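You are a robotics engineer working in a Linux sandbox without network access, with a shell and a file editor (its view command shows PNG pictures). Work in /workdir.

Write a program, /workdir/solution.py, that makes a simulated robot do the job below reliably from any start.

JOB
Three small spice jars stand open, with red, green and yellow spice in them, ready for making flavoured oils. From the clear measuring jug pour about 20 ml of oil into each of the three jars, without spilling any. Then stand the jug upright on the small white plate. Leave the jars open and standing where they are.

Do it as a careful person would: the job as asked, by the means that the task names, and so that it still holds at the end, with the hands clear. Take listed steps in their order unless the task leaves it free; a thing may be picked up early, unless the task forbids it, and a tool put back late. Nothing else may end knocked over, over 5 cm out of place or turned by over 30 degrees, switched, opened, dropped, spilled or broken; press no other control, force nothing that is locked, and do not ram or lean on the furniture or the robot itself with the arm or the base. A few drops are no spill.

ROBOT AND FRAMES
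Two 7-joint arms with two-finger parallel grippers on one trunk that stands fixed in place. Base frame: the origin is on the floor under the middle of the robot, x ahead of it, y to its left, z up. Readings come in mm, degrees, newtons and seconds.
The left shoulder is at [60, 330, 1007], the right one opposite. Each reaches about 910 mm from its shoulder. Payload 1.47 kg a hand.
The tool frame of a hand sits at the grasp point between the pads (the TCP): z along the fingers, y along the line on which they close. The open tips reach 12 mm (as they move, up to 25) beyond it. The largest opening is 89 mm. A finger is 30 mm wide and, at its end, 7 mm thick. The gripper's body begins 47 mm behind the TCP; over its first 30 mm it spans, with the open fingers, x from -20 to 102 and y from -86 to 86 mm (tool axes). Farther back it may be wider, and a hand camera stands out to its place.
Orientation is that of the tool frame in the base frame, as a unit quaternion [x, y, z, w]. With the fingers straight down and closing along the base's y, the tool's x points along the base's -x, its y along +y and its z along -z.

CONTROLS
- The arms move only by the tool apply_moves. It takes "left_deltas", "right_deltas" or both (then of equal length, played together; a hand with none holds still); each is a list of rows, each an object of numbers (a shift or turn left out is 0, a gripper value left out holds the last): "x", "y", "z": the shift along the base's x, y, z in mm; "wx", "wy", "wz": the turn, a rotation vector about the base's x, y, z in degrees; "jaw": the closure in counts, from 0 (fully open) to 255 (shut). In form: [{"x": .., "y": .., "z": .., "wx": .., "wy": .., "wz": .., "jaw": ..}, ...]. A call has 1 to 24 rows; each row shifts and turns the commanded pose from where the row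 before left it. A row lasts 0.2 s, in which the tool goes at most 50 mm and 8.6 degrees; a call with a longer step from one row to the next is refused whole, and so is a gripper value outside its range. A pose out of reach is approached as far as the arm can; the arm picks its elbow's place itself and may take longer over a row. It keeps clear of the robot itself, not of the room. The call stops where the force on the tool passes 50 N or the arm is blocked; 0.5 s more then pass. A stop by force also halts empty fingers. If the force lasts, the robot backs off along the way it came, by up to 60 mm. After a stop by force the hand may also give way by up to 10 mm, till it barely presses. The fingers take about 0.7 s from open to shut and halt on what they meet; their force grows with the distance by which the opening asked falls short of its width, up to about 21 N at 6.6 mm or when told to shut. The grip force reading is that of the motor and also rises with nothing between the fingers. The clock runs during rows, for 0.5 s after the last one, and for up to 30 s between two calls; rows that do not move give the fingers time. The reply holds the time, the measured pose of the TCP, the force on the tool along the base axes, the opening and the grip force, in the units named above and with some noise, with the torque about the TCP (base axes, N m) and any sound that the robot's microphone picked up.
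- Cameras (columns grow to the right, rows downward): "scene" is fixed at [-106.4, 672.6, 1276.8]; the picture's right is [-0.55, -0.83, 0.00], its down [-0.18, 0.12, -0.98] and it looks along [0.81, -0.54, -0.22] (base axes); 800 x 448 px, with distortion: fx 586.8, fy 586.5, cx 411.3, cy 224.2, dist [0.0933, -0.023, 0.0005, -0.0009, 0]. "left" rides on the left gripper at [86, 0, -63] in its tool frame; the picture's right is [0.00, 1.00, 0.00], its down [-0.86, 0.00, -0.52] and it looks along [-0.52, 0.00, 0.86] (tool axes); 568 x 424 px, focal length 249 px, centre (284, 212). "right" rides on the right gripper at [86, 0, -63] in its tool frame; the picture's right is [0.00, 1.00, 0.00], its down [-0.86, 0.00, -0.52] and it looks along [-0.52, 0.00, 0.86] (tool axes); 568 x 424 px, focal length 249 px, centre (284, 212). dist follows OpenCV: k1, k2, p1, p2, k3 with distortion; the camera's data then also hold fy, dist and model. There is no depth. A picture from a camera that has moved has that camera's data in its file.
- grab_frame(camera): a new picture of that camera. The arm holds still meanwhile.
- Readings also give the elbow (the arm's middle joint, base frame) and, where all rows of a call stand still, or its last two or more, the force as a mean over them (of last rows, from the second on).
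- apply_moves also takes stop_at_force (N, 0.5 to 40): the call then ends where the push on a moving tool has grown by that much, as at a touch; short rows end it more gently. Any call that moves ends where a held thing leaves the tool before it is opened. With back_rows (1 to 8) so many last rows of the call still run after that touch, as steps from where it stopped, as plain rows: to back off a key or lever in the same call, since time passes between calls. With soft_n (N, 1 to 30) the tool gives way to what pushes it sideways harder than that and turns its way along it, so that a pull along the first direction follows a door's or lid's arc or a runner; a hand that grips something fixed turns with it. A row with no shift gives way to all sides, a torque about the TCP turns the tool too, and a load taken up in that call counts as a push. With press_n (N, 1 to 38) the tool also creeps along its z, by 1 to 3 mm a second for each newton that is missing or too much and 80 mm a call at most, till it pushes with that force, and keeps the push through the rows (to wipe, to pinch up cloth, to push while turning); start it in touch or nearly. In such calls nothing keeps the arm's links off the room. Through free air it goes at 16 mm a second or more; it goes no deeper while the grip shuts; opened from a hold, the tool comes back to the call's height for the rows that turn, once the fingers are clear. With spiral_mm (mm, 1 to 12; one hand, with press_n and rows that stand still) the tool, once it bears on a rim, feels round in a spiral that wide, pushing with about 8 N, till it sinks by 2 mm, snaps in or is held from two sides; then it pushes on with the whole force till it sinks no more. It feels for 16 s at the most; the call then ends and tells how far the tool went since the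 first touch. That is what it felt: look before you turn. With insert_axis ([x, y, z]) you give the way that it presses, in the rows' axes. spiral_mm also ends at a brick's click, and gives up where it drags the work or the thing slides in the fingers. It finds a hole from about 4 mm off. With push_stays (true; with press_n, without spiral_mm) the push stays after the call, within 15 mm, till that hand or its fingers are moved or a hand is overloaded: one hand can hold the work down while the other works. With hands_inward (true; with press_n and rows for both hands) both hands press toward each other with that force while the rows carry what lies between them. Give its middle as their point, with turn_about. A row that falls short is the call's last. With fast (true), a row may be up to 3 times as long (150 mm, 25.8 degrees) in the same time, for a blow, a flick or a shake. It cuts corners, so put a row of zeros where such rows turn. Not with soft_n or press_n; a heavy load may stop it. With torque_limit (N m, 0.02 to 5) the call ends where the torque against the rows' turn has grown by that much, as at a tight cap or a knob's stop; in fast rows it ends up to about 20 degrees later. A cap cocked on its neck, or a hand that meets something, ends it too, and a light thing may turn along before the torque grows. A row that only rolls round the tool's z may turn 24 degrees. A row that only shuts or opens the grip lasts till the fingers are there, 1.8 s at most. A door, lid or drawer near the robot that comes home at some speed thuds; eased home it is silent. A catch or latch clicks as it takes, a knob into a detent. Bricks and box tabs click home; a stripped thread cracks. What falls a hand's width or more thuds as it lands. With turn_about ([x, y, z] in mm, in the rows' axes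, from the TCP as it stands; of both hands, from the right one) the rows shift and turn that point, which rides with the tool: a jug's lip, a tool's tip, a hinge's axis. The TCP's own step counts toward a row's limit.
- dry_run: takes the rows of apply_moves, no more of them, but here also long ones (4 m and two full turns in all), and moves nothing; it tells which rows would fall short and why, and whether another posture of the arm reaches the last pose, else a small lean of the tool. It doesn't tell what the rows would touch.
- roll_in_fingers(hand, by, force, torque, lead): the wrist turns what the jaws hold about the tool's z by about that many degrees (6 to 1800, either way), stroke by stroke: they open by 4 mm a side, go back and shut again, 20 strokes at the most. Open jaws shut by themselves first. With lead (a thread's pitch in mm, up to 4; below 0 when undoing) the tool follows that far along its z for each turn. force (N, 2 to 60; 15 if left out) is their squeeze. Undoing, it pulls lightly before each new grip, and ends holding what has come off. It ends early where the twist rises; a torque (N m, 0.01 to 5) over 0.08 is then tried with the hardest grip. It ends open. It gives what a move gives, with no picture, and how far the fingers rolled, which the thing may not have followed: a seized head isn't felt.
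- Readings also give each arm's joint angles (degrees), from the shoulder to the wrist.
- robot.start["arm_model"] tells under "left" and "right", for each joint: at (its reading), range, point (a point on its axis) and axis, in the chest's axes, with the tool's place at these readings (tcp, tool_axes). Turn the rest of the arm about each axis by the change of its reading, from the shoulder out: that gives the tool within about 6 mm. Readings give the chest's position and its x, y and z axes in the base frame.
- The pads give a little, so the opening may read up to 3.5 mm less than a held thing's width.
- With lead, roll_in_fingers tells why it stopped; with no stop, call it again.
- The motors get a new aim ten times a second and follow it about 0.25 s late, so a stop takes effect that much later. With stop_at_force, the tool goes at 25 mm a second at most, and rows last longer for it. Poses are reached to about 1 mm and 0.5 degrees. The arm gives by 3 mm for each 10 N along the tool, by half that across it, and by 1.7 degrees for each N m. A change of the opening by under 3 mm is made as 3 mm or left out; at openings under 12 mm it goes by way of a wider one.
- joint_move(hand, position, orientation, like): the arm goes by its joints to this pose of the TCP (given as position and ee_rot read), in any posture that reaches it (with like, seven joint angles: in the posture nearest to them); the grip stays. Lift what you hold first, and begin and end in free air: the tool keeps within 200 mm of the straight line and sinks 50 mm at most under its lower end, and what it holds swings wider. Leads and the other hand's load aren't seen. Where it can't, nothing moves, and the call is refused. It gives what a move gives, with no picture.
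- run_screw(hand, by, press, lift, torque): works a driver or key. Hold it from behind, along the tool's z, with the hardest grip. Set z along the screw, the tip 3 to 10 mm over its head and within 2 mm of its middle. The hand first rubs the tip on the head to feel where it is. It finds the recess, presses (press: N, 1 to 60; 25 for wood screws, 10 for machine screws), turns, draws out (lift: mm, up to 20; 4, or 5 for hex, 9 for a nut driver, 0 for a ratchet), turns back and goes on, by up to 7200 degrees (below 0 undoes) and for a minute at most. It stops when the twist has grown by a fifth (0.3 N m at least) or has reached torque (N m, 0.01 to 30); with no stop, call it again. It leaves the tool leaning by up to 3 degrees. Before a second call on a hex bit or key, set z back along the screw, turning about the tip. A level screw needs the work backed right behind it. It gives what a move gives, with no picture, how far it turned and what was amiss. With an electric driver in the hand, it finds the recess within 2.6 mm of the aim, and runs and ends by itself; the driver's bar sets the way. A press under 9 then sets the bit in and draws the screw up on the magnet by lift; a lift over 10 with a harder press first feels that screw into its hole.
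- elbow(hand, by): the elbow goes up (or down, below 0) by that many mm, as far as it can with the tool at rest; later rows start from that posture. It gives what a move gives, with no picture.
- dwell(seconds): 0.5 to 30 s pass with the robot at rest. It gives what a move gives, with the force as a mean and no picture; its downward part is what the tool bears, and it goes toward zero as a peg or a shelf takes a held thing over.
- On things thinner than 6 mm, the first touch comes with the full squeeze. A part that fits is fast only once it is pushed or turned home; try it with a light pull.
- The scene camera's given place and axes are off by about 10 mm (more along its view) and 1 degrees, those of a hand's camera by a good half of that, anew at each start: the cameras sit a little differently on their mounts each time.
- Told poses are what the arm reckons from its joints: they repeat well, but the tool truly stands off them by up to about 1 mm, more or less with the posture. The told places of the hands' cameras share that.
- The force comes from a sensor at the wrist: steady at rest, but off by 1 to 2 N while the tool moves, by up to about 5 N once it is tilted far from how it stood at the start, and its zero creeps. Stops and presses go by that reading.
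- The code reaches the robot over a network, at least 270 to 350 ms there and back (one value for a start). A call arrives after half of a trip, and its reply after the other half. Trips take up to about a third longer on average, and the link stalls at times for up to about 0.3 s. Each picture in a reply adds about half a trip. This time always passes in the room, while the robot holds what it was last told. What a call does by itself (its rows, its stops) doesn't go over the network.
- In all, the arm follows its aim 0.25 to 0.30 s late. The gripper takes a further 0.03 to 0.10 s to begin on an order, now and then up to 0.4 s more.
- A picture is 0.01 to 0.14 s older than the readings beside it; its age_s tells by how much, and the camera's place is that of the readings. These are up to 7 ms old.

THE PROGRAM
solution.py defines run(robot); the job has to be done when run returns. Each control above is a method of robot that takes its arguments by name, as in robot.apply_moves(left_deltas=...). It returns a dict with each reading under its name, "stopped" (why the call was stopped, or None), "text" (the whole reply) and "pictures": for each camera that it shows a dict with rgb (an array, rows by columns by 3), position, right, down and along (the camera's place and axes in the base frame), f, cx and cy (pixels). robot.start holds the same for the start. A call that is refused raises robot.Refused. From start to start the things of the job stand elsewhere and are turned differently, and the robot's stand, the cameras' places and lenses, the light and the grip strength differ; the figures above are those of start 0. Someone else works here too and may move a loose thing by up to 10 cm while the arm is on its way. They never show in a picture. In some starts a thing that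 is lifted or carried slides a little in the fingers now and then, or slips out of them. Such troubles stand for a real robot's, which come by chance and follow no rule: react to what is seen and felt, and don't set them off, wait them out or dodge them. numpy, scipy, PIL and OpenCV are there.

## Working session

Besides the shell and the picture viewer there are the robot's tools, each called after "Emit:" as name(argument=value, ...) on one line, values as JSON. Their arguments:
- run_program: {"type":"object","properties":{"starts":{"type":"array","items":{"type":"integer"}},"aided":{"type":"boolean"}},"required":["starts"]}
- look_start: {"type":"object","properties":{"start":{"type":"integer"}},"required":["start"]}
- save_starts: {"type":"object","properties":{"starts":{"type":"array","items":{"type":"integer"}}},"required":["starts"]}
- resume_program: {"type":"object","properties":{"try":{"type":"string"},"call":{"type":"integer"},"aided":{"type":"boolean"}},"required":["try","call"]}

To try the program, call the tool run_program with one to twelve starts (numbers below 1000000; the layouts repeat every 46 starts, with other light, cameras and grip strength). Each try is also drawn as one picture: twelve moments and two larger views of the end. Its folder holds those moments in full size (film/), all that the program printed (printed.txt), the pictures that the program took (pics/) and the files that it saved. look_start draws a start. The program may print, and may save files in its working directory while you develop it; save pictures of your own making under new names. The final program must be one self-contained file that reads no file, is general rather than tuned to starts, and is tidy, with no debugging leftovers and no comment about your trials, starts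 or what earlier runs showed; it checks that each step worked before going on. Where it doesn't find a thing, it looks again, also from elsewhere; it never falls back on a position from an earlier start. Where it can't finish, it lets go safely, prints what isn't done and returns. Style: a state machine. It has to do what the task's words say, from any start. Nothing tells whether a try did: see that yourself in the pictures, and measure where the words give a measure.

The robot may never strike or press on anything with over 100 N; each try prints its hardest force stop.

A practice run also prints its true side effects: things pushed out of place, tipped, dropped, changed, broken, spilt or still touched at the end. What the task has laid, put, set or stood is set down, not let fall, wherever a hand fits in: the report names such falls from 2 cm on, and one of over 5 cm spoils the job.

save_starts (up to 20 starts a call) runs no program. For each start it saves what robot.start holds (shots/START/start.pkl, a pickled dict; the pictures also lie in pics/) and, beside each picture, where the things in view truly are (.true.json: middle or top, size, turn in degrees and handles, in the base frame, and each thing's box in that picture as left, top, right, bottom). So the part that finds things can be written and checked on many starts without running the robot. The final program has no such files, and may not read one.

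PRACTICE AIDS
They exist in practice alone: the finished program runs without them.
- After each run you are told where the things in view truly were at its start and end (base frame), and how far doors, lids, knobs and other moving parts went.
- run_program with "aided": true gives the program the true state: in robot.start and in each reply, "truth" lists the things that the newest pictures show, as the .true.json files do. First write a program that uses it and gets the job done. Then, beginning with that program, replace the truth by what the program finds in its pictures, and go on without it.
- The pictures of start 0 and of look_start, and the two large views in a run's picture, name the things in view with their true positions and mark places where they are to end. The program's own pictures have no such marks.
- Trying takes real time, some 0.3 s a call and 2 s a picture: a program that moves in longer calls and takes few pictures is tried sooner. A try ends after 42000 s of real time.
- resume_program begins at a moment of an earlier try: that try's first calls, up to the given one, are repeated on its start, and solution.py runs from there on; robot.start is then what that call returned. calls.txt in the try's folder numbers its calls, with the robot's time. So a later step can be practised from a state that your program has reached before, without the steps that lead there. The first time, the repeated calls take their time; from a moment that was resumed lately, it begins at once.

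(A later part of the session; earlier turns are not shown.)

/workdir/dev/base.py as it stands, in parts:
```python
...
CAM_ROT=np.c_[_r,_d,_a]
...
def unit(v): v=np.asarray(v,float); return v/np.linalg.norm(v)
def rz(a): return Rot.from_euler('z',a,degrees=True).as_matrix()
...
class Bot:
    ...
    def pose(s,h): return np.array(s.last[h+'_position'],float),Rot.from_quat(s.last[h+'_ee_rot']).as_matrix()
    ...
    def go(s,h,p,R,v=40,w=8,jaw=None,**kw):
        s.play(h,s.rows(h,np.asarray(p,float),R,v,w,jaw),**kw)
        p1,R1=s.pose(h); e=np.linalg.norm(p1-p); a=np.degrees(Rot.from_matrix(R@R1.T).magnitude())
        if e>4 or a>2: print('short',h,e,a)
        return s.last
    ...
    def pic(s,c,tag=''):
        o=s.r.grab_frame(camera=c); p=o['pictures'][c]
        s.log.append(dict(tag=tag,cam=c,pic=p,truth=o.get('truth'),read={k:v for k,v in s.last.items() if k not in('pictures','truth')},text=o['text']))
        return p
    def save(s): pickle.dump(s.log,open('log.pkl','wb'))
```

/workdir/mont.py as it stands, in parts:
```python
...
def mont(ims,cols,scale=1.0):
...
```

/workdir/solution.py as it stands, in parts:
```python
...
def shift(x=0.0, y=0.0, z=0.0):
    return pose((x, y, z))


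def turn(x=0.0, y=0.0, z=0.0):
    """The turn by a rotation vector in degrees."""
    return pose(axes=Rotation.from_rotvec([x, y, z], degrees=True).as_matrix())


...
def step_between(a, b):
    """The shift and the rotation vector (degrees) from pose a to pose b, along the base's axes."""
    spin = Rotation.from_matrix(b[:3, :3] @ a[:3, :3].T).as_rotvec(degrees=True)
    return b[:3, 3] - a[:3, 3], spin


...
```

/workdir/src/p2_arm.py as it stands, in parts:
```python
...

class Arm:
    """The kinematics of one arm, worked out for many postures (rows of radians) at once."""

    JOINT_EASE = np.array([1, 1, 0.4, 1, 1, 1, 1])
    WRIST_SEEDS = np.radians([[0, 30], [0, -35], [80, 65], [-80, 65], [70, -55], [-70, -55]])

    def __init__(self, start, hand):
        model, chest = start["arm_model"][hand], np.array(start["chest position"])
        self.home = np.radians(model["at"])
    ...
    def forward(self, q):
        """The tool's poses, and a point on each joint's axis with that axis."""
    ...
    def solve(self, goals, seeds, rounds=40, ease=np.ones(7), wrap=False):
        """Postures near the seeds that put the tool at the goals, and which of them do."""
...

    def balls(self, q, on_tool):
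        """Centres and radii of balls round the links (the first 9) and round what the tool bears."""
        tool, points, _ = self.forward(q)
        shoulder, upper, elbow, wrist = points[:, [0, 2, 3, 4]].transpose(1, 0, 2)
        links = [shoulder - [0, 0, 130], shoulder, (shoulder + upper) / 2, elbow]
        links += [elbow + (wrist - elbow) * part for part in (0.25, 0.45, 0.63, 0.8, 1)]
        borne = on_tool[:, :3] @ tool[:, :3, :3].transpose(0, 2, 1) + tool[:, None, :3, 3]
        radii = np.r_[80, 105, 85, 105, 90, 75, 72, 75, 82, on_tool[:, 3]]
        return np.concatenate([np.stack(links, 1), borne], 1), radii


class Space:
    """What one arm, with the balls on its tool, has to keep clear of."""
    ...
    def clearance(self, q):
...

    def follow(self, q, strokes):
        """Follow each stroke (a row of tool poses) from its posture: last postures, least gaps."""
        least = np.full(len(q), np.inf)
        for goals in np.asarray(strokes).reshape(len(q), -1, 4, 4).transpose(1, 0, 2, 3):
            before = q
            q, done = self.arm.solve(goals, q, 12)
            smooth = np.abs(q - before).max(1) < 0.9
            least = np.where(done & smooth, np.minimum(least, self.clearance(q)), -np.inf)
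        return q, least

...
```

View /workdir/v/a.png

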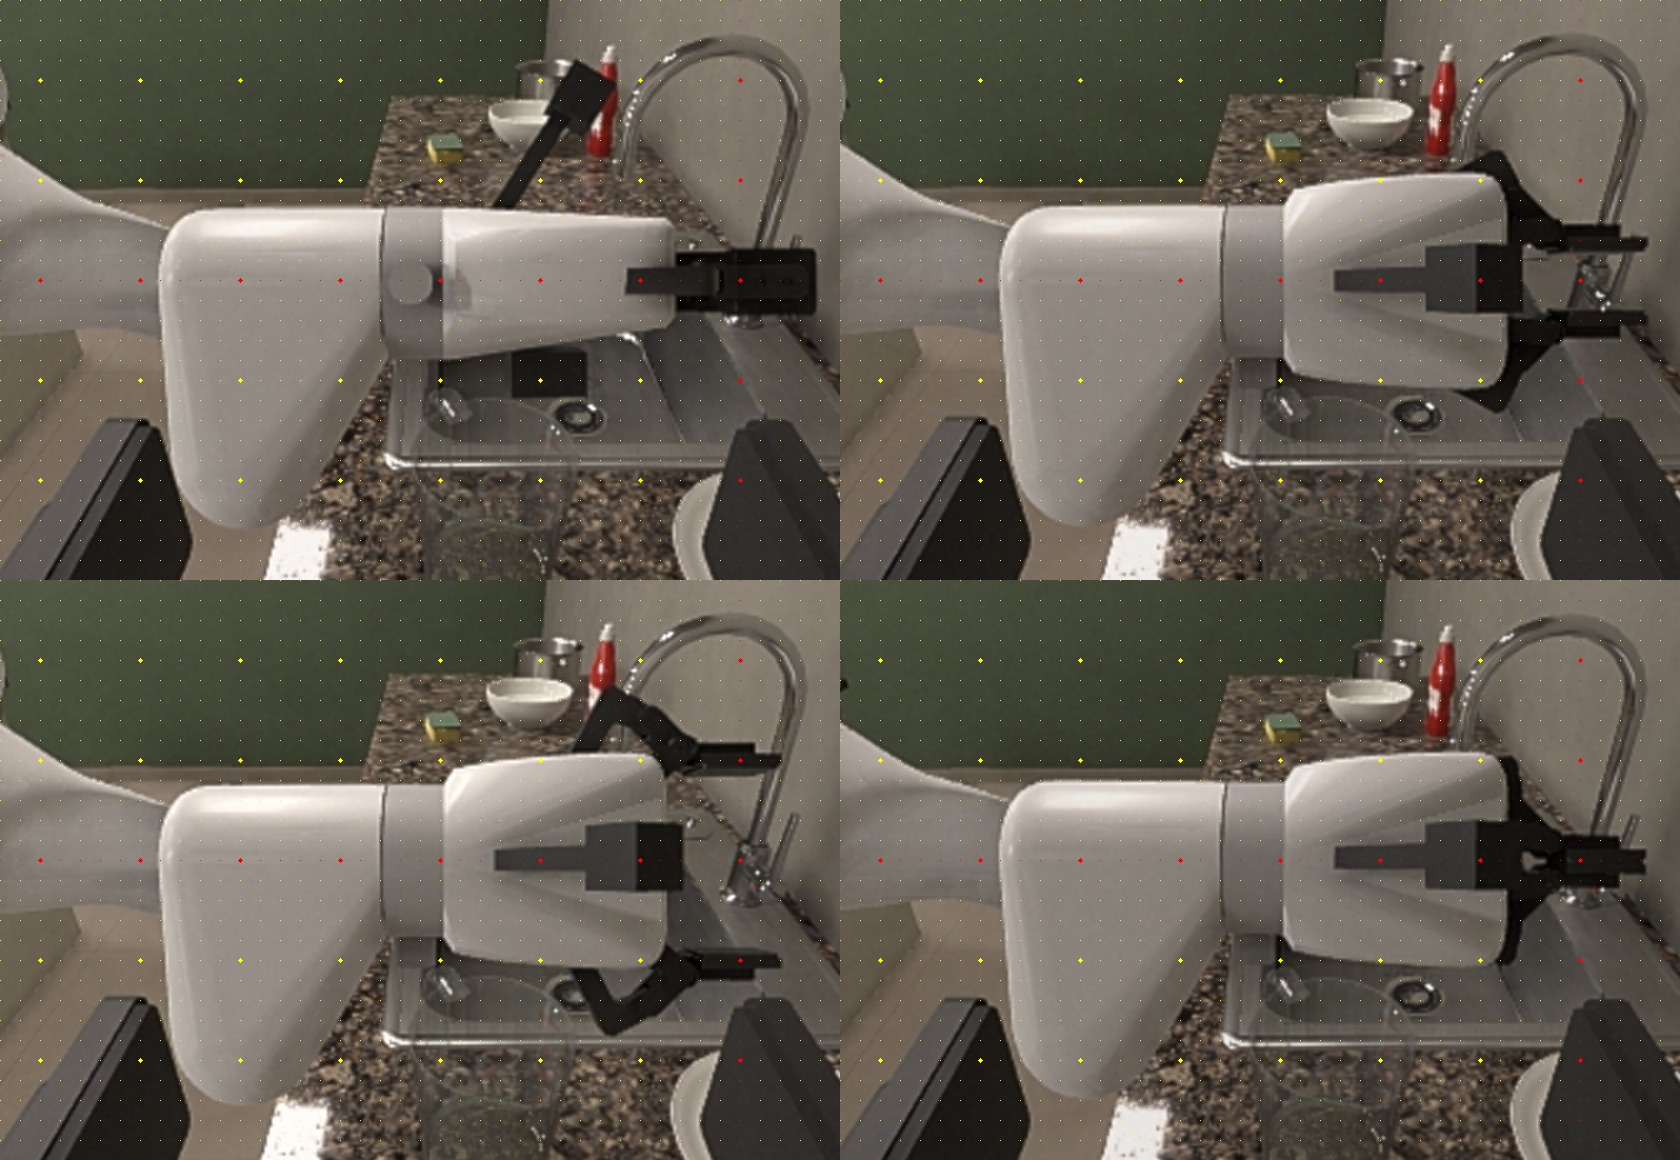

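```bash
cd /workdir
cat > src/p1_shapes.py <<'E'
# ------------------------------------------------------------------------ shapes of the things

HANDS = ("left", "right")
OTHER = {"left": "right", "right": "left"}
CAMERA = shift(86, 0, -63) @ turn(y=-31.16) @ turn(z=90)  # axes: right, down, along
JAW_NARROW, JAW_WIDE, JAW_SHUT = 175, 130, 255

# Balls (x, y, z, radius) round the hand, in the tool frame.
HAND_BALLS = np.array([
    [0, 0, 8, 24], [0, 0, -20, 30], [0, 45, -48, 22], [0, -45, -48, 22], [0, 22, -72, 36],
    [0, -22, -72, 36], [0, 15, -115, 42], [0, -15, -115, 42], [0, 0, -155, 45], [0, 0, -200, 45],
    [0, 0, -250, 50], [91, 0, -79, 24], [55, 0, -105, 18], [-42, 0, -95, 26]], float)


def looking(eye, target, heading):
    """The tool pose whose camera looks from eye at target, the picture's top toward heading."""
    along = unit(np.subtract(target, eye))
    right = unit(np.cross(along, heading))
    return pose(eye, np.c_[right, np.cross(along, right), along]) @ inv(CAMERA)


E
python3 - <<'E'
s=open('src/p2_arm.py').read()
i=s.index('    def follow(')
s=s[:i]+'''    def travel(self, q, goals, margin):
        """Go straight from each posture to its goal, as rows do: last postures, least gaps.

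        A way is given up where its gap falls under the margin or the arm cannot follow.
        """
        q = np.array(q)
        starts = self.arm.forward(q)[0]
        moves = goals[:, :3, 3] - starts[:, :3, 3]
        spins = goals[:, :3, :3] @ starts[:, :3, :3].transpose(0, 2, 1)
        spins = Rotation.from_matrix(spins).as_rotvec(degrees=True)
        steps = np.floor(np.maximum(norm(moves, axis=1) / 35, norm(spins, axis=1) / 8)) + 1
        least = np.full(len(q), np.inf)
        for step in range(1, int(steps.max(initial=0)) + 1):
            busy = np.flatnonzero((step <= steps) & (least >= margin))
            if not len(busy):
                break
            part = step / steps[busy, None]
            aims = starts[busy]
            aims[:, :3, 3] += part * moves[busy]
            spin = Rotation.from_rotvec(part * spins[busy], degrees=True).as_matrix()
            aims[:, :3, :3] = spin @ aims[:, :3, :3]
            after, done = self.arm.solve(aims, q[busy], 10)
            done &= np.abs(after - q[busy]).max(1) < 0.6
            gap = np.where(done, self.clearance(after), -np.inf)
            q[busy], least[busy] = after, np.minimum(least[busy], gap)
        return q, least

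    def follow(self, q, strokes, margin):
        """Like travel, through each stroke (a list of poses); gives the postures at every pose."""
        q, least, trail = np.array(q), np.full(len(q), np.inf), []
        for goals in strokes.transpose(1, 0, 2, 3):
            busy = np.flatnonzero(least >= margin)
            if len(busy):
                q[busy], gap = self.travel(q[busy], goals[busy], margin)
                least[busy] = np.minimum(least[busy], gap)
            trail.append(q.copy())
        return np.stack(trail, 1), least

    def ways(self, q, goals, rng, level=False, detours=1, margin=20.0, tries=200):
        """Ways from posture q to the goals, over random poses in between.

        With level, the poses in between differ from the start by a turn about the vertical only.
        """
        nodes = [Way(None, [], q, 0.0)]
        leave = min(margin, self.clearance(q)[0] - 3)

        def extend(parents, targets, labels):
            before = np.array([parent.posture for parent in parents])
            need = np.array([margin if parent.poses else leave for parent in parents])
            after, least = self.travel(before, np.array(targets), need)
            good = (least >= need) & (self.clearance(after) >= margin)
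            return [Way(labels[k], parents[k].poses + [targets[k]], after[k],
                        parents[k].length + norm(after[k] - before[k]) + 0.5)
                    for k in np.flatnonzero(good)]

        for _ in range(detours):
            parents = [nodes[k] for k in rng.integers(len(nodes), size=tries // 3)]
            targets = self.arm.forward([parent.posture for parent in parents])[0]
            for target in targets:
                move, spin = step_between(target, goals[rng.integers(len(goals))])
                wild, part = rng.uniform(0.1, 1), max(0, rng.uniform(-0.3, 1))
                spin = spin * part + rng.normal(size=3) * wild * [30, 30, 80]
                place = target[:3, 3] + move * part + rng.normal(size=3) * wild * [110, 130, 50]
                target[:] = turn(*(spin * [0, 0, 1] if level else spin)) @ target
                target[:3, 3] = place + [0, 0, 50 * wild]
            nodes += extend(parents, targets, [None] * len(parents))
        pairs = [(nodes[0], k) for k in range(len(goals))]
        pairs += [(nodes[1 + k // len(goals)], k % len(goals))
                  for k in rng.permutation((len(nodes) - 1) * len(goals))[:tries]]
        parents, labels = zip(*pairs)
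        return extend(parents, [goals[k] for k in labels], labels)


'''
s=s.replace('''class Arm:''','''Way = namedtuple("Way", "goal poses posture length")


class Arm:''')
s=s.replace('''    def balls(self''','''    def strain(self, q):
        """How awkward postures are: the elbow swung aside, the wrist wound up, joints near ends."""
        room = np.minimum(q - self.low, self.high - q)
        return q ** 2 @ [0.05, 0, 1, 0, 0.2, 0, 0.05] + (np.clip(1 - room / 0.3, 0, 1) ** 2).sum(-1) * 3

    def balls(self''')
open('src/p2_arm.py','w').write(s)
E
cat > dev/e8.py <<'E'
def run(robot):
    b=Bot(robot); KK={h:Arm(robot.start,h) for h in HANDS}; rng=np.random.default_rng(0)
    def space(h):
        o=OTHER[h]; c,r=KK[o].balls(np.radians(b.last[o+'_joint angles']),HAND_BALLS)
        return Space(KK[h],HAND_BALLS,lambda P:np.minimum(np.maximum(P[...,2]-1060,250-P[...,0]),np.maximum(740-P[...,0],np.minimum(P[...,2]-1190,860-P[...,0]))),np.c_[c[0],r])
    def mv(h,T,tag):
        q=np.radians(b.last[h+'_joint angles'])
        for det in (1,2,3):
            W=space(h).ways(q,[T],rng,detours=det)
            if W: break
        else: print('no way',h,tag,T[:3,3]); return
        w=min(W,key=lambda w:0.3*w.length+KK[h].strain(w.posture))
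        for P in w.poses: b.go(h,P[:3,3],P[:3,:3],jaw=175)
        if tag: b.pic(h,tag)
    home={h:looking([400,s*400,1360],[500,s*380,910],[1,0,0]) for h,s in zip(HANDS,(1,-1))}
    mv('right',home['right'],'s'); mv('left',home['left'],'s')
    for h,s in (('right',-1),('left',1)):
        for e,t,hd in [([720,330,1330],[720,150,910],[1,-.3,0]),([660,30,1340],[700,30,910],[1,-.7,0]),([400,60,1310],[560,-20,910],[.6,-1,0])]:
            m=np.array([1,s,1]); mv(h,looking(e*m,t*m,hd*m),'s')
        if h=='right': mv(h,home[h],'')
    T=[t for l in b.log for t in l['truth'] if 'jug' in t['name']][-1]; c=np.array(T['centre']); c[2]=910
    hd=unit(c-[60,330,910]); sd=np.cross([0,0,1],hd)
    for off,y in ((hd*70,0),(-hd*40+sd*70,35),(-hd*40-sd*70,-35)):
        hh=rz(y)@hd; mv('left',looking(c+off+[0,0,340],c+[0,0,70]-hh*55,hh),'j')
    b.save()
E
cat src/p0* src/p1* src/p2* dev/base.py dev/e8.py | sed 's/^def unit(v): v=.*//' > solution.py; python3 -c "
from solution import *
print(CAMERA.round(3),CAM_ROT.round(3))"
```

```text
[[  0.     -0.856  -0.517  86.   ]
 [  1.      0.      0.      0.   ]
 [  0.     -0.517   0.856 -63.   ]
 [  0.      0.      0.      1.   ]] [[ 0.    -0.856 -0.518]
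 [ 1.     0.     0.   ]
 [ 0.    -0.518  0.856]]
```

Emit:
run_program(starts=[4,34], aided=true)

```text
start 4: the program ran to its end; ended at 50 s after 25 calls; force stops 0; side effects: none; picture: runs/018_start4/film.png
truly, at the start (base frame, mm): measuring jug middle [468.0, 340.0, 982.0], turned 152.0 degrees; spice jar middle [601.0, 86.0, 960.0], turned 15.0 degrees; spice jar middle [733.0, 147.0, 960.0], turned 143.0 degrees; spice jar middle [716.0, -72.0, 960.0], turned -30.0 degrees; side plate middle [768.0, 311.0, 920.0], turned -90.0 degrees; lid middle [470.0, -400.0, 919.0], turned -90.0 degrees; lid middle [470.0, -460.0, 919.0], turned -90.0 degrees; lid middle [530.0, -430.0, 919.0], turned -90.0 degrees; clean steel grinder jar middle [762.0, -267.0, 969.0], turned -110.0 degrees
truly, at the end (base frame, mm): measuring jug middle [468.0, 340.0, 982.0], turned 152.0 degrees; spice jar middle [601.0, 86.0, 960.0], turned 15.0 degrees; spice jar middle [733.0, 147.0, 960.0], turned 143.0 degrees; spice jar middle [716.0, -72.0, 960.0], turned -30.0 degrees; side plate middle [768.0, 311.0, 920.0], turned -90.0 degrees; lid middle [470.0, -400.0, 919.0], turned -90.0 degrees; lid middle [470.0, -460.0, 919.0], turned -90.0 degrees; lid middle [530.0, -430.0, 919.0], turned -90.0 degrees
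truly, parts that move: clean steel grinder jar hub turns from 0 (shut) to 360 (open) degrees: 0 at the start, 0 to 0 on the way, 0 at the end; tap spout turns from 0 (shut) to 60 (open) degrees: 0 at the start, 0 to 0 on the way, 0 at the end

start 34: the program ran to its end; ended at 47 s after 25 calls; force stops 0; side effects: none; picture: runs/018_start34/film.png
truly, at the start (base frame, mm): measuring jug middle [493.0, 194.0, 982.0], turned 175.0 degrees; spice jar middle [640.0, 41.0, 960.0], turned 93.0 degrees; spice jar middle [810.0, 92.0, 960.0], turned 131.0 degrees; spice jar middle [472.0, -214.0, 960.0], turned -161.0 degrees; side plate middle [818.0, 252.0, 920.0], turned -90.0 degrees
truly, at the end (base frame, mm): measuring jug middle [493.0, 194.0, 982.0], turned 175.0 degrees; spice jar middle [640.0, 41.0, 960.0], turned 93.0 degrees; spice jar middle [810.0, 92.0, 960.0], turned 131.0 degrees; spice jar middle [472.0, -214.0, 960.0], turned -161.0 degrees; side plate middle [818.0, 252.0, 920.0], turned -90.0 degrees; lid middle [520.0, -450.0, 919.0], turned -90.0 degrees; lid middle [520.0, -510.0, 919.0], turned -90.0 degrees; lid middle [580.0, -480.0, 919.0], turned -90.0 degrees
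truly, parts that move: clean steel grinder jar hub turns from 0 (shut) to 360 (open) degrees: 0 at the start, 0 to 0 on the way, 0 at the end
```

```bash
cd /workdir; python3 -c "
from mont import *
import pickle,glob
L=pickle.load(open(sorted(glob.glob('runs/*start34/log.pkl'))[-1],'rb'))
cv2.imwrite('v/a.png',mont([l['pic']['rgb'][:,:,::-1] for l in L],4,0.8))"
```

```text
(no output)
```

View /workdir/v/a.png

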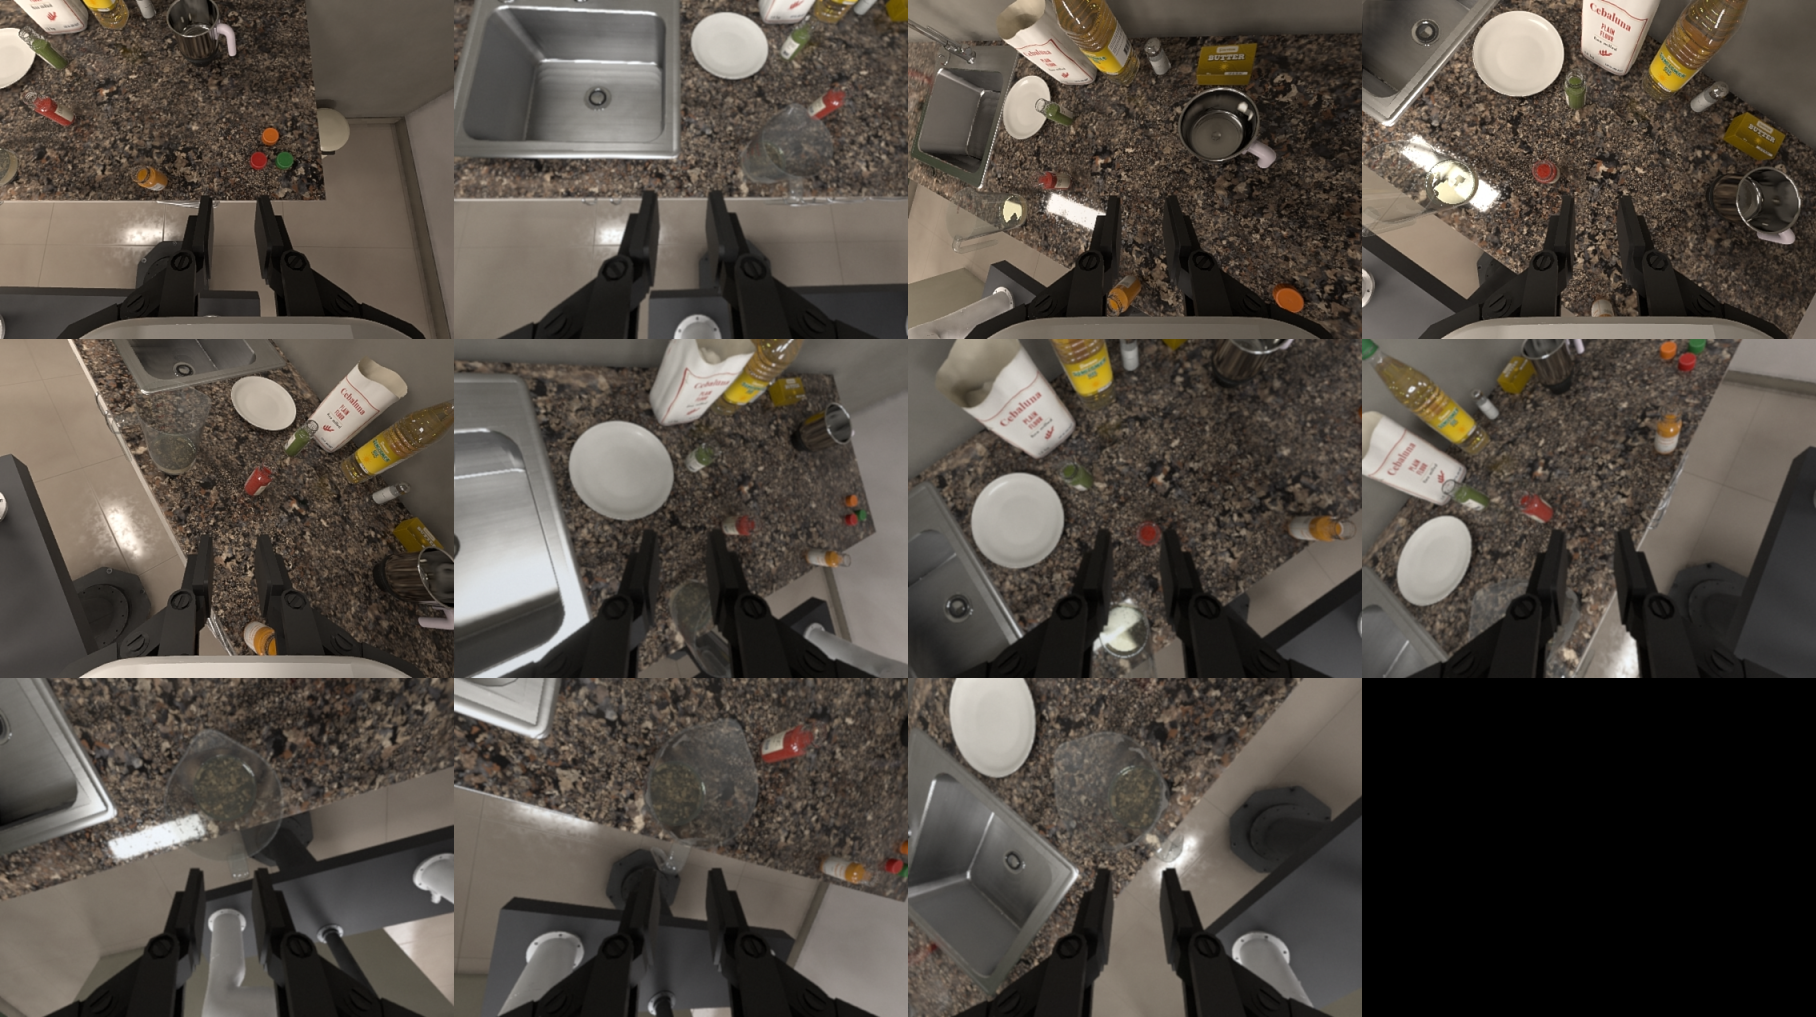

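```bash
cd /workdir; ls; wc -l src/*.py dev/*.py
```

```text
c0.npy
c7.npy
dev
mont.py
pics
runs
shots
solution.py
src
start0
summ.py
t1.py
t2.py
v
   67 src/p0_head.py
   21 src/p1_shapes.py
  187 src/p2_arm.py
   44 dev/base.py
   31 dev/e1.py
   39 dev/e2.py
    5 dev/e3.py
   29 dev/e4.py
   11 dev/e4c.py
   10 dev/e5.py
   19 dev/e6.py
   27 dev/e7.py
   25 dev/e8.py
   24 dev/kin.py
   43 dev/vis.py
  582 total
```

```bash
cd /workdir; cat src/p0_head.py src/p1_shapes.py src/p2_arm.py
```

```text
"""Pour 20 ml of oil from the measuring jug into each spice jar, then stand the jug on the plate.

One hand holds the jug by its handle while the other hand's camera watches the spout. The tilt at
which the oil starts to run tells how much is in the jug, and the jug's shape tells how much
further it has to tilt to give one dose. Lengths are in mm and poses are 4 x 4 matrices.
"""
from collections import namedtuple

import cv2
import numpy as np
from numpy.linalg import inv, norm
from scipy import ndimage
from scipy.optimize import brentq, least_squares, minimize
from scipy.sparse.csgraph import dijkstra
from scipy.spatial.transform import Rotation


# ---------------------------------------------------------------------------------- geometry

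def unit(v):
    v = np.asarray(v, float)
    return v / norm(v, axis=-1, keepdims=True)


def pose(position=(0, 0, 0), axes=np.eye(3)):
    result = np.eye(4)
    result[:3, :3], result[:3, 3] = axes, position
    return result


def shift(x=0.0, y=0.0, z=0.0):
    return pose((x, y, z))


def turn(x=0.0, y=0.0, z=0.0):
    """The turn by a rotation vector in degrees."""
    return pose(axes=Rotation.from_rotvec([x, y, z], degrees=True).as_matrix())


def placed(frame, points):
    return np.asarray(points, float) @ frame[:3, :3].T + frame[:3, 3]


def step_between(a, b):
    """The shift and the rotation vector (degrees) from pose a to pose b, along the base's axes."""
    spin = Rotation.from_matrix(b[:3, :3] @ a[:3, :3].T).as_rotvec(degrees=True)
    return b[:3, 3] - a[:3, 3], spin


def ring(radius, z, count):
    angle = np.arange(count) * 2 * np.pi / count
    return np.c_[radius * np.cos(angle), radius * np.sin(angle), np.full(count, float(z))]


def tilt_of(frame):
    return np.degrees(np.arccos(np.clip(frame[..., 2, 2], -1, 1)))


def yaw_of(frame):
    """The heading of a frame that may be tilted about its own y."""
    return np.degrees(np.arctan2(-frame[..., 0, 1], frame[..., 1, 1]))


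def upright(frame):
    return shift(*frame[:3, 3]) @ turn(z=yaw_of(frame))


# ------------------------------------------------------------------------ shapes of the things

HANDS = ("left", "right")
OTHER = {"left": "right", "right": "left"}
CAMERA = shift(86, 0, -63) @ turn(y=-31.16) @ turn(z=90)  # axes: right, down, along
JAW_NARROW, JAW_WIDE, JAW_SHUT = 175, 130, 255

# Balls (x, y, z, radius) round the hand, in the tool frame.
HAND_BALLS = np.array([
    [0, 0, 8, 24], [0, 0, -20, 30], [0, 45, -48, 22], [0, -45, -48, 22], [0, 22, -72, 36],
    [0, -22, -72, 36], [0, 15, -115, 42], [0, -15, -115, 42], [0, 0, -155, 45], [0, 0, -200, 45],
    [0, 0, -250, 50], [91, 0, -79, 24], [55, 0, -105, 18], [-42, 0, -95, 26]], float)


def looking(eye, target, heading):
    """The tool pose whose camera looks from eye at target, the picture's top toward heading."""
    along = unit(np.subtract(target, eye))
    right = unit(np.cross(along, heading))
    return pose(eye, np.c_[right, np.cross(along, right), along]) @ inv(CAMERA)


# ------------------------------------------------------------------- kinematics and free ways

Way = namedtuple("Way", "goal poses posture length")


class Arm:
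    """The kinematics of one arm, worked out for many postures (rows of radians) at once."""

    JOINT_EASE = np.array([1, 1, 0.4, 1, 1, 1, 1])
    WRIST_SEEDS = np.radians([[0, 30], [0, -35], [80, 65], [-80, 65], [70, -55], [-70, -55]])

    def __init__(self, start, hand):
        model, chest = start["arm_model"][hand], np.array(start["chest position"])
        self.home = np.radians(model["at"])
        self.low, self.high = np.radians(np.array(model["range"]) + [5, -5]).T
        self.points, self.axes = np.array(model["point"]) + chest, unit(model["axis"])
        tool_axes = Rotation.from_matrix(np.array(model["tool_axes"]).T).as_matrix()
        self.tool = pose(np.array(model["tcp"]) + chest, tool_axes)
        self.cross = np.cross(np.eye(3), self.axes[:, None])
        self.shoulder = self.points[0]
        self.low[3] = np.radians(36)  # the elbow stays bent

    def forward(self, q):
        """The tool's poses, and a point on each joint's axis with that axis."""
        angle = (np.atleast_2d(q) - self.home)[..., None, None]
        turns = (np.eye(3) + np.sin(angle) * self.cross
                 + (1 - np.cos(angle)) * (self.cross @ self.cross))
        frame = np.tile(np.eye(4), (len(turns), 1, 1))
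        points, axes = np.empty((2, len(turns), 7, 3))
        rot, origin = frame[:, :3, :3], frame[:, :3, 3]
        for i in range(7):
            points[:, i], axes[:, i] = rot @ self.points[i] + origin, rot @ self.axes[i]
            rot = rot @ turns[:, i]
            origin = points[:, i] - rot @ self.points[i]
        frame[:, :3, :3], frame[:, :3, 3] = rot, origin
        return frame @ self.tool, points, axes

    def solve(self, goals, seeds, rounds=40, ease=np.ones(7), wrap=False):
        """Postures near the seeds that put the tool at the goals, and which of them do."""
        q, done = np.array(seeds, float), np.zeros(len(seeds), bool)
        for _ in range(rounds):
            busy = np.flatnonzero(~done)
            if not len(busy):
                break
            tool, points, axes = self.forward(q[busy])
            lack = goals[busy, :3, :3] @ tool[:, :3, :3].transpose(0, 2, 1)
            sine = (lack - lack.transpose(0, 2, 1))[:, [2, 0, 1], [1, 2, 0]] / 2
            size = norm(sine, axis=1) + 1e-12
            spin = np.arctan2(size, (np.trace(lack, axis1=1, axis2=2) - 1) / 2) / size
            error = np.c_[(goals[busy, :3, 3] - tool[:, :3, 3]) / 300, sine * spin[:, None]]
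            done[busy] = np.abs(error).max(1) < 2e-3
            lever = np.cross(axes, tool[:, None, :3, 3] - points) / 300
            jacobian = np.concatenate([lever, axes], 2) * ease[:, None]
            square = jacobian.transpose(0, 2, 1) @ jacobian + 2e-3 * np.eye(6)
            change = (jacobian @ np.linalg.solve(square, error[..., None]))[..., 0] * ease
            q[busy] += change / np.maximum(1, np.abs(change).max(1, keepdims=True) / 0.4)
            if wrap:
                q[:, 6] = np.where(np.abs(q[:, 6]) > np.pi, -q[:, 6], q[:, 6])
            q = np.clip(q, self.low, self.high)
        return q, done

    def postures(self, goals):
        """Elbow-up postures for the goals: the goal's index for each, and the posture."""
        goals = np.asarray(goals)
        index = np.repeat(np.arange(len(goals)), len(self.WRIST_SEEDS))
        goals = goals[index]
        wrist = goals[:, :3, 3] - 247 * goals[:, :3, 2] - self.shoulder
        seeds = np.tile(np.radians([0, 0, 0, 105, 0, 0, 0]), (len(index), 1))
        seeds[:, 0] = np.arctan2(wrist[:, 1], np.maximum(wrist[:, 0], 80)) * self.axes[0, 2]
        seeds[:, 4:6] = np.resize(self.WRIST_SEEDS, (len(index), 2))
        tool, _, axes = self.forward(seeds)
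        have, want = tool[:, :3, 0], goals[:, :3, 0]
        seeds[:, 6] = np.arctan2((np.cross(have, want) * axes[:, 6]).sum(1), (have * want).sum(1))
        near = norm(wrist, axis=1) < 730
        q, done = self.solve(goals[near], seeds[near], 30, self.JOINT_EASE, wrap=True)
        index, q = index[near][done], q[done]
        distinct = np.unique(np.c_[index, np.round(q / 0.6)], axis=0, return_index=True)[1]
        return index[distinct], q[distinct]

    def strain(self, q):
        """How awkward postures are: the elbow swung aside, the wrist wound up, joints near ends."""
        room = np.minimum(q - self.low, self.high - q)
        return q ** 2 @ [0.05, 0, 1, 0, 0.2, 0, 0.05] + (np.clip(1 - room / 0.3, 0, 1) ** 2).sum(-1) * 3

    def balls(self, q, on_tool):
        """Centres and radii of balls round the links (the first 9) and round what the tool bears."""
        tool, points, _ = self.forward(q)
        shoulder, upper, elbow, wrist = points[:, [0, 2, 3, 4]].transpose(1, 0, 2)
        links = [shoulder - [0, 0, 130], shoulder, (shoulder + upper) / 2, elbow]
        links += [elbow + (wrist - elbow) * part for part in (0.25, 0.45, 0.63, 0.8, 1)]
        borne = on_tool[:, :3] @ tool[:, :3, :3].transpose(0, 2, 1) + tool[:, None, :3, 3]
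        radii = np.r_[80, 105, 85, 105, 90, 75, 72, 75, 82, on_tool[:, 3]]
        return np.concatenate([np.stack(links, 1), borne], 1), radii


class Space:
    """What one arm, with the balls on its tool, has to keep clear of."""

    MAST = np.array([[-20, 0, z, 85] for z in range(800, 1600, 100)], float)

    def __init__(self, arm, on_tool, distance, other_arm=np.empty((0, 4))):
        self.arm, self.on_tool, self.distance = arm, on_tool, distance
        self.fixed = np.r_[self.MAST, other_arm]

    def clearance(self, q):
        centres, radii = self.arm.balls(q, self.on_tool)
        gap = self.distance(centres)
        squares = ((centres ** 2).sum(2)[..., None] + (self.fixed[:, :3] ** 2).sum(1)
                   - 2 * centres @ self.fixed[:, :3].T)
        gap = np.minimum(gap, (np.sqrt(np.abs(squares)) - self.fixed[:, 3]).min(2))
        own = norm(centres[:, 9:, None] - centres[:, None, :5], axis=3) - radii[:5]
        gap[:, 9:] = np.minimum(gap[:, 9:], own.min(2))
        return (gap - radii)[:, 2:].min(1)

    def travel(self, q, goals, margin):
        """Go straight from each posture to its goal, as rows do: last postures, least gaps.

        A way is given up where its gap falls under the margin or the arm cannot follow.
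        """
        q = np.array(q)
        starts = self.arm.forward(q)[0]
        moves = goals[:, :3, 3] - starts[:, :3, 3]
        spins = goals[:, :3, :3] @ starts[:, :3, :3].transpose(0, 2, 1)
        spins = Rotation.from_matrix(spins).as_rotvec(degrees=True)
        steps = np.floor(np.maximum(norm(moves, axis=1) / 35, norm(spins, axis=1) / 8)) + 1
        least = np.full(len(q), np.inf)
        for step in range(1, int(steps.max(initial=0)) + 1):
            busy = np.flatnonzero((step <= steps) & (least >= margin))
            if not len(busy):
                break
            part = step / steps[busy, None]
            aims = starts[busy]
            aims[:, :3, 3] += part * moves[busy]
            spin = Rotation.from_rotvec(part * spins[busy], degrees=True).as_matrix()
            aims[:, :3, :3] = spin @ aims[:, :3, :3]
            after, done = self.arm.solve(aims, q[busy], 10)
            done &= np.abs(after - q[busy]).max(1) < 0.6
            gap = np.where(done, self.clearance(after), -np.inf)
            q[busy], least[busy] = after, np.minimum(least[busy], gap)
        return q, least

    def follow(self, q, strokes, margin):
        """Like travel, through each stroke (a list of poses); gives the postures at every pose."""
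        q, least, trail = np.array(q), np.full(len(q), np.inf), []
        for goals in strokes.transpose(1, 0, 2, 3):
            busy = np.flatnonzero(least >= margin)
            if len(busy):
                q[busy], gap = self.travel(q[busy], goals[busy], margin)
                least[busy] = np.minimum(least[busy], gap)
            trail.append(q.copy())
        return np.stack(trail, 1), least

    def ways(self, q, goals, rng, level=False, detours=1, margin=20.0, tries=200):
        """Ways from posture q to the goals, over random poses in between.

        With level, the poses in between differ from the start by a turn about the vertical only.
        """
        nodes = [Way(None, [], q, 0.0)]
        leave = min(margin, self.clearance(q)[0] - 3)

        def extend(parents, targets, labels):
            before = np.array([parent.posture for parent in parents])
            need = np.array([margin if parent.poses else leave for parent in parents])
            after, least = self.travel(before, np.array(targets), need)
            good = (least >= need) & (self.clearance(after) >= margin)
            return [Way(labels[k], parents[k].poses + [targets[k]], after[k],
                        parents[k].length + norm(after[k] - before[k]) + 0.5)
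                    for k in np.flatnonzero(good)]

        for _ in range(detours):
            parents = [nodes[k] for k in rng.integers(len(nodes), size=tries // 3)]
            targets = self.arm.forward([parent.posture for parent in parents])[0]
            for target in targets:
                move, spin = step_between(target, goals[rng.integers(len(goals))])
                wild, part = rng.uniform(0.1, 1), max(0, rng.uniform(-0.3, 1))
                spin = spin * part + rng.normal(size=3) * wild * [30, 30, 80]
                place = target[:3, 3] + move * part + rng.normal(size=3) * wild * [110, 130, 50]
                target[:] = turn(*(spin * [0, 0, 1] if level else spin)) @ target
                target[:3, 3] = place + [0, 0, 50 * wild]
            nodes += extend(parents, targets, [None] * len(parents))
        pairs = [(nodes[0], k) for k in range(len(goals))]
        pairs += [(nodes[1 + k // len(goals)], k % len(goals))
                  for k in rng.permutation((len(nodes) - 1) * len(goals))[:tries]]
        parents, labels = zip(*pairs)
        return extend(parents, [goals[k] for k in labels], labels)
```

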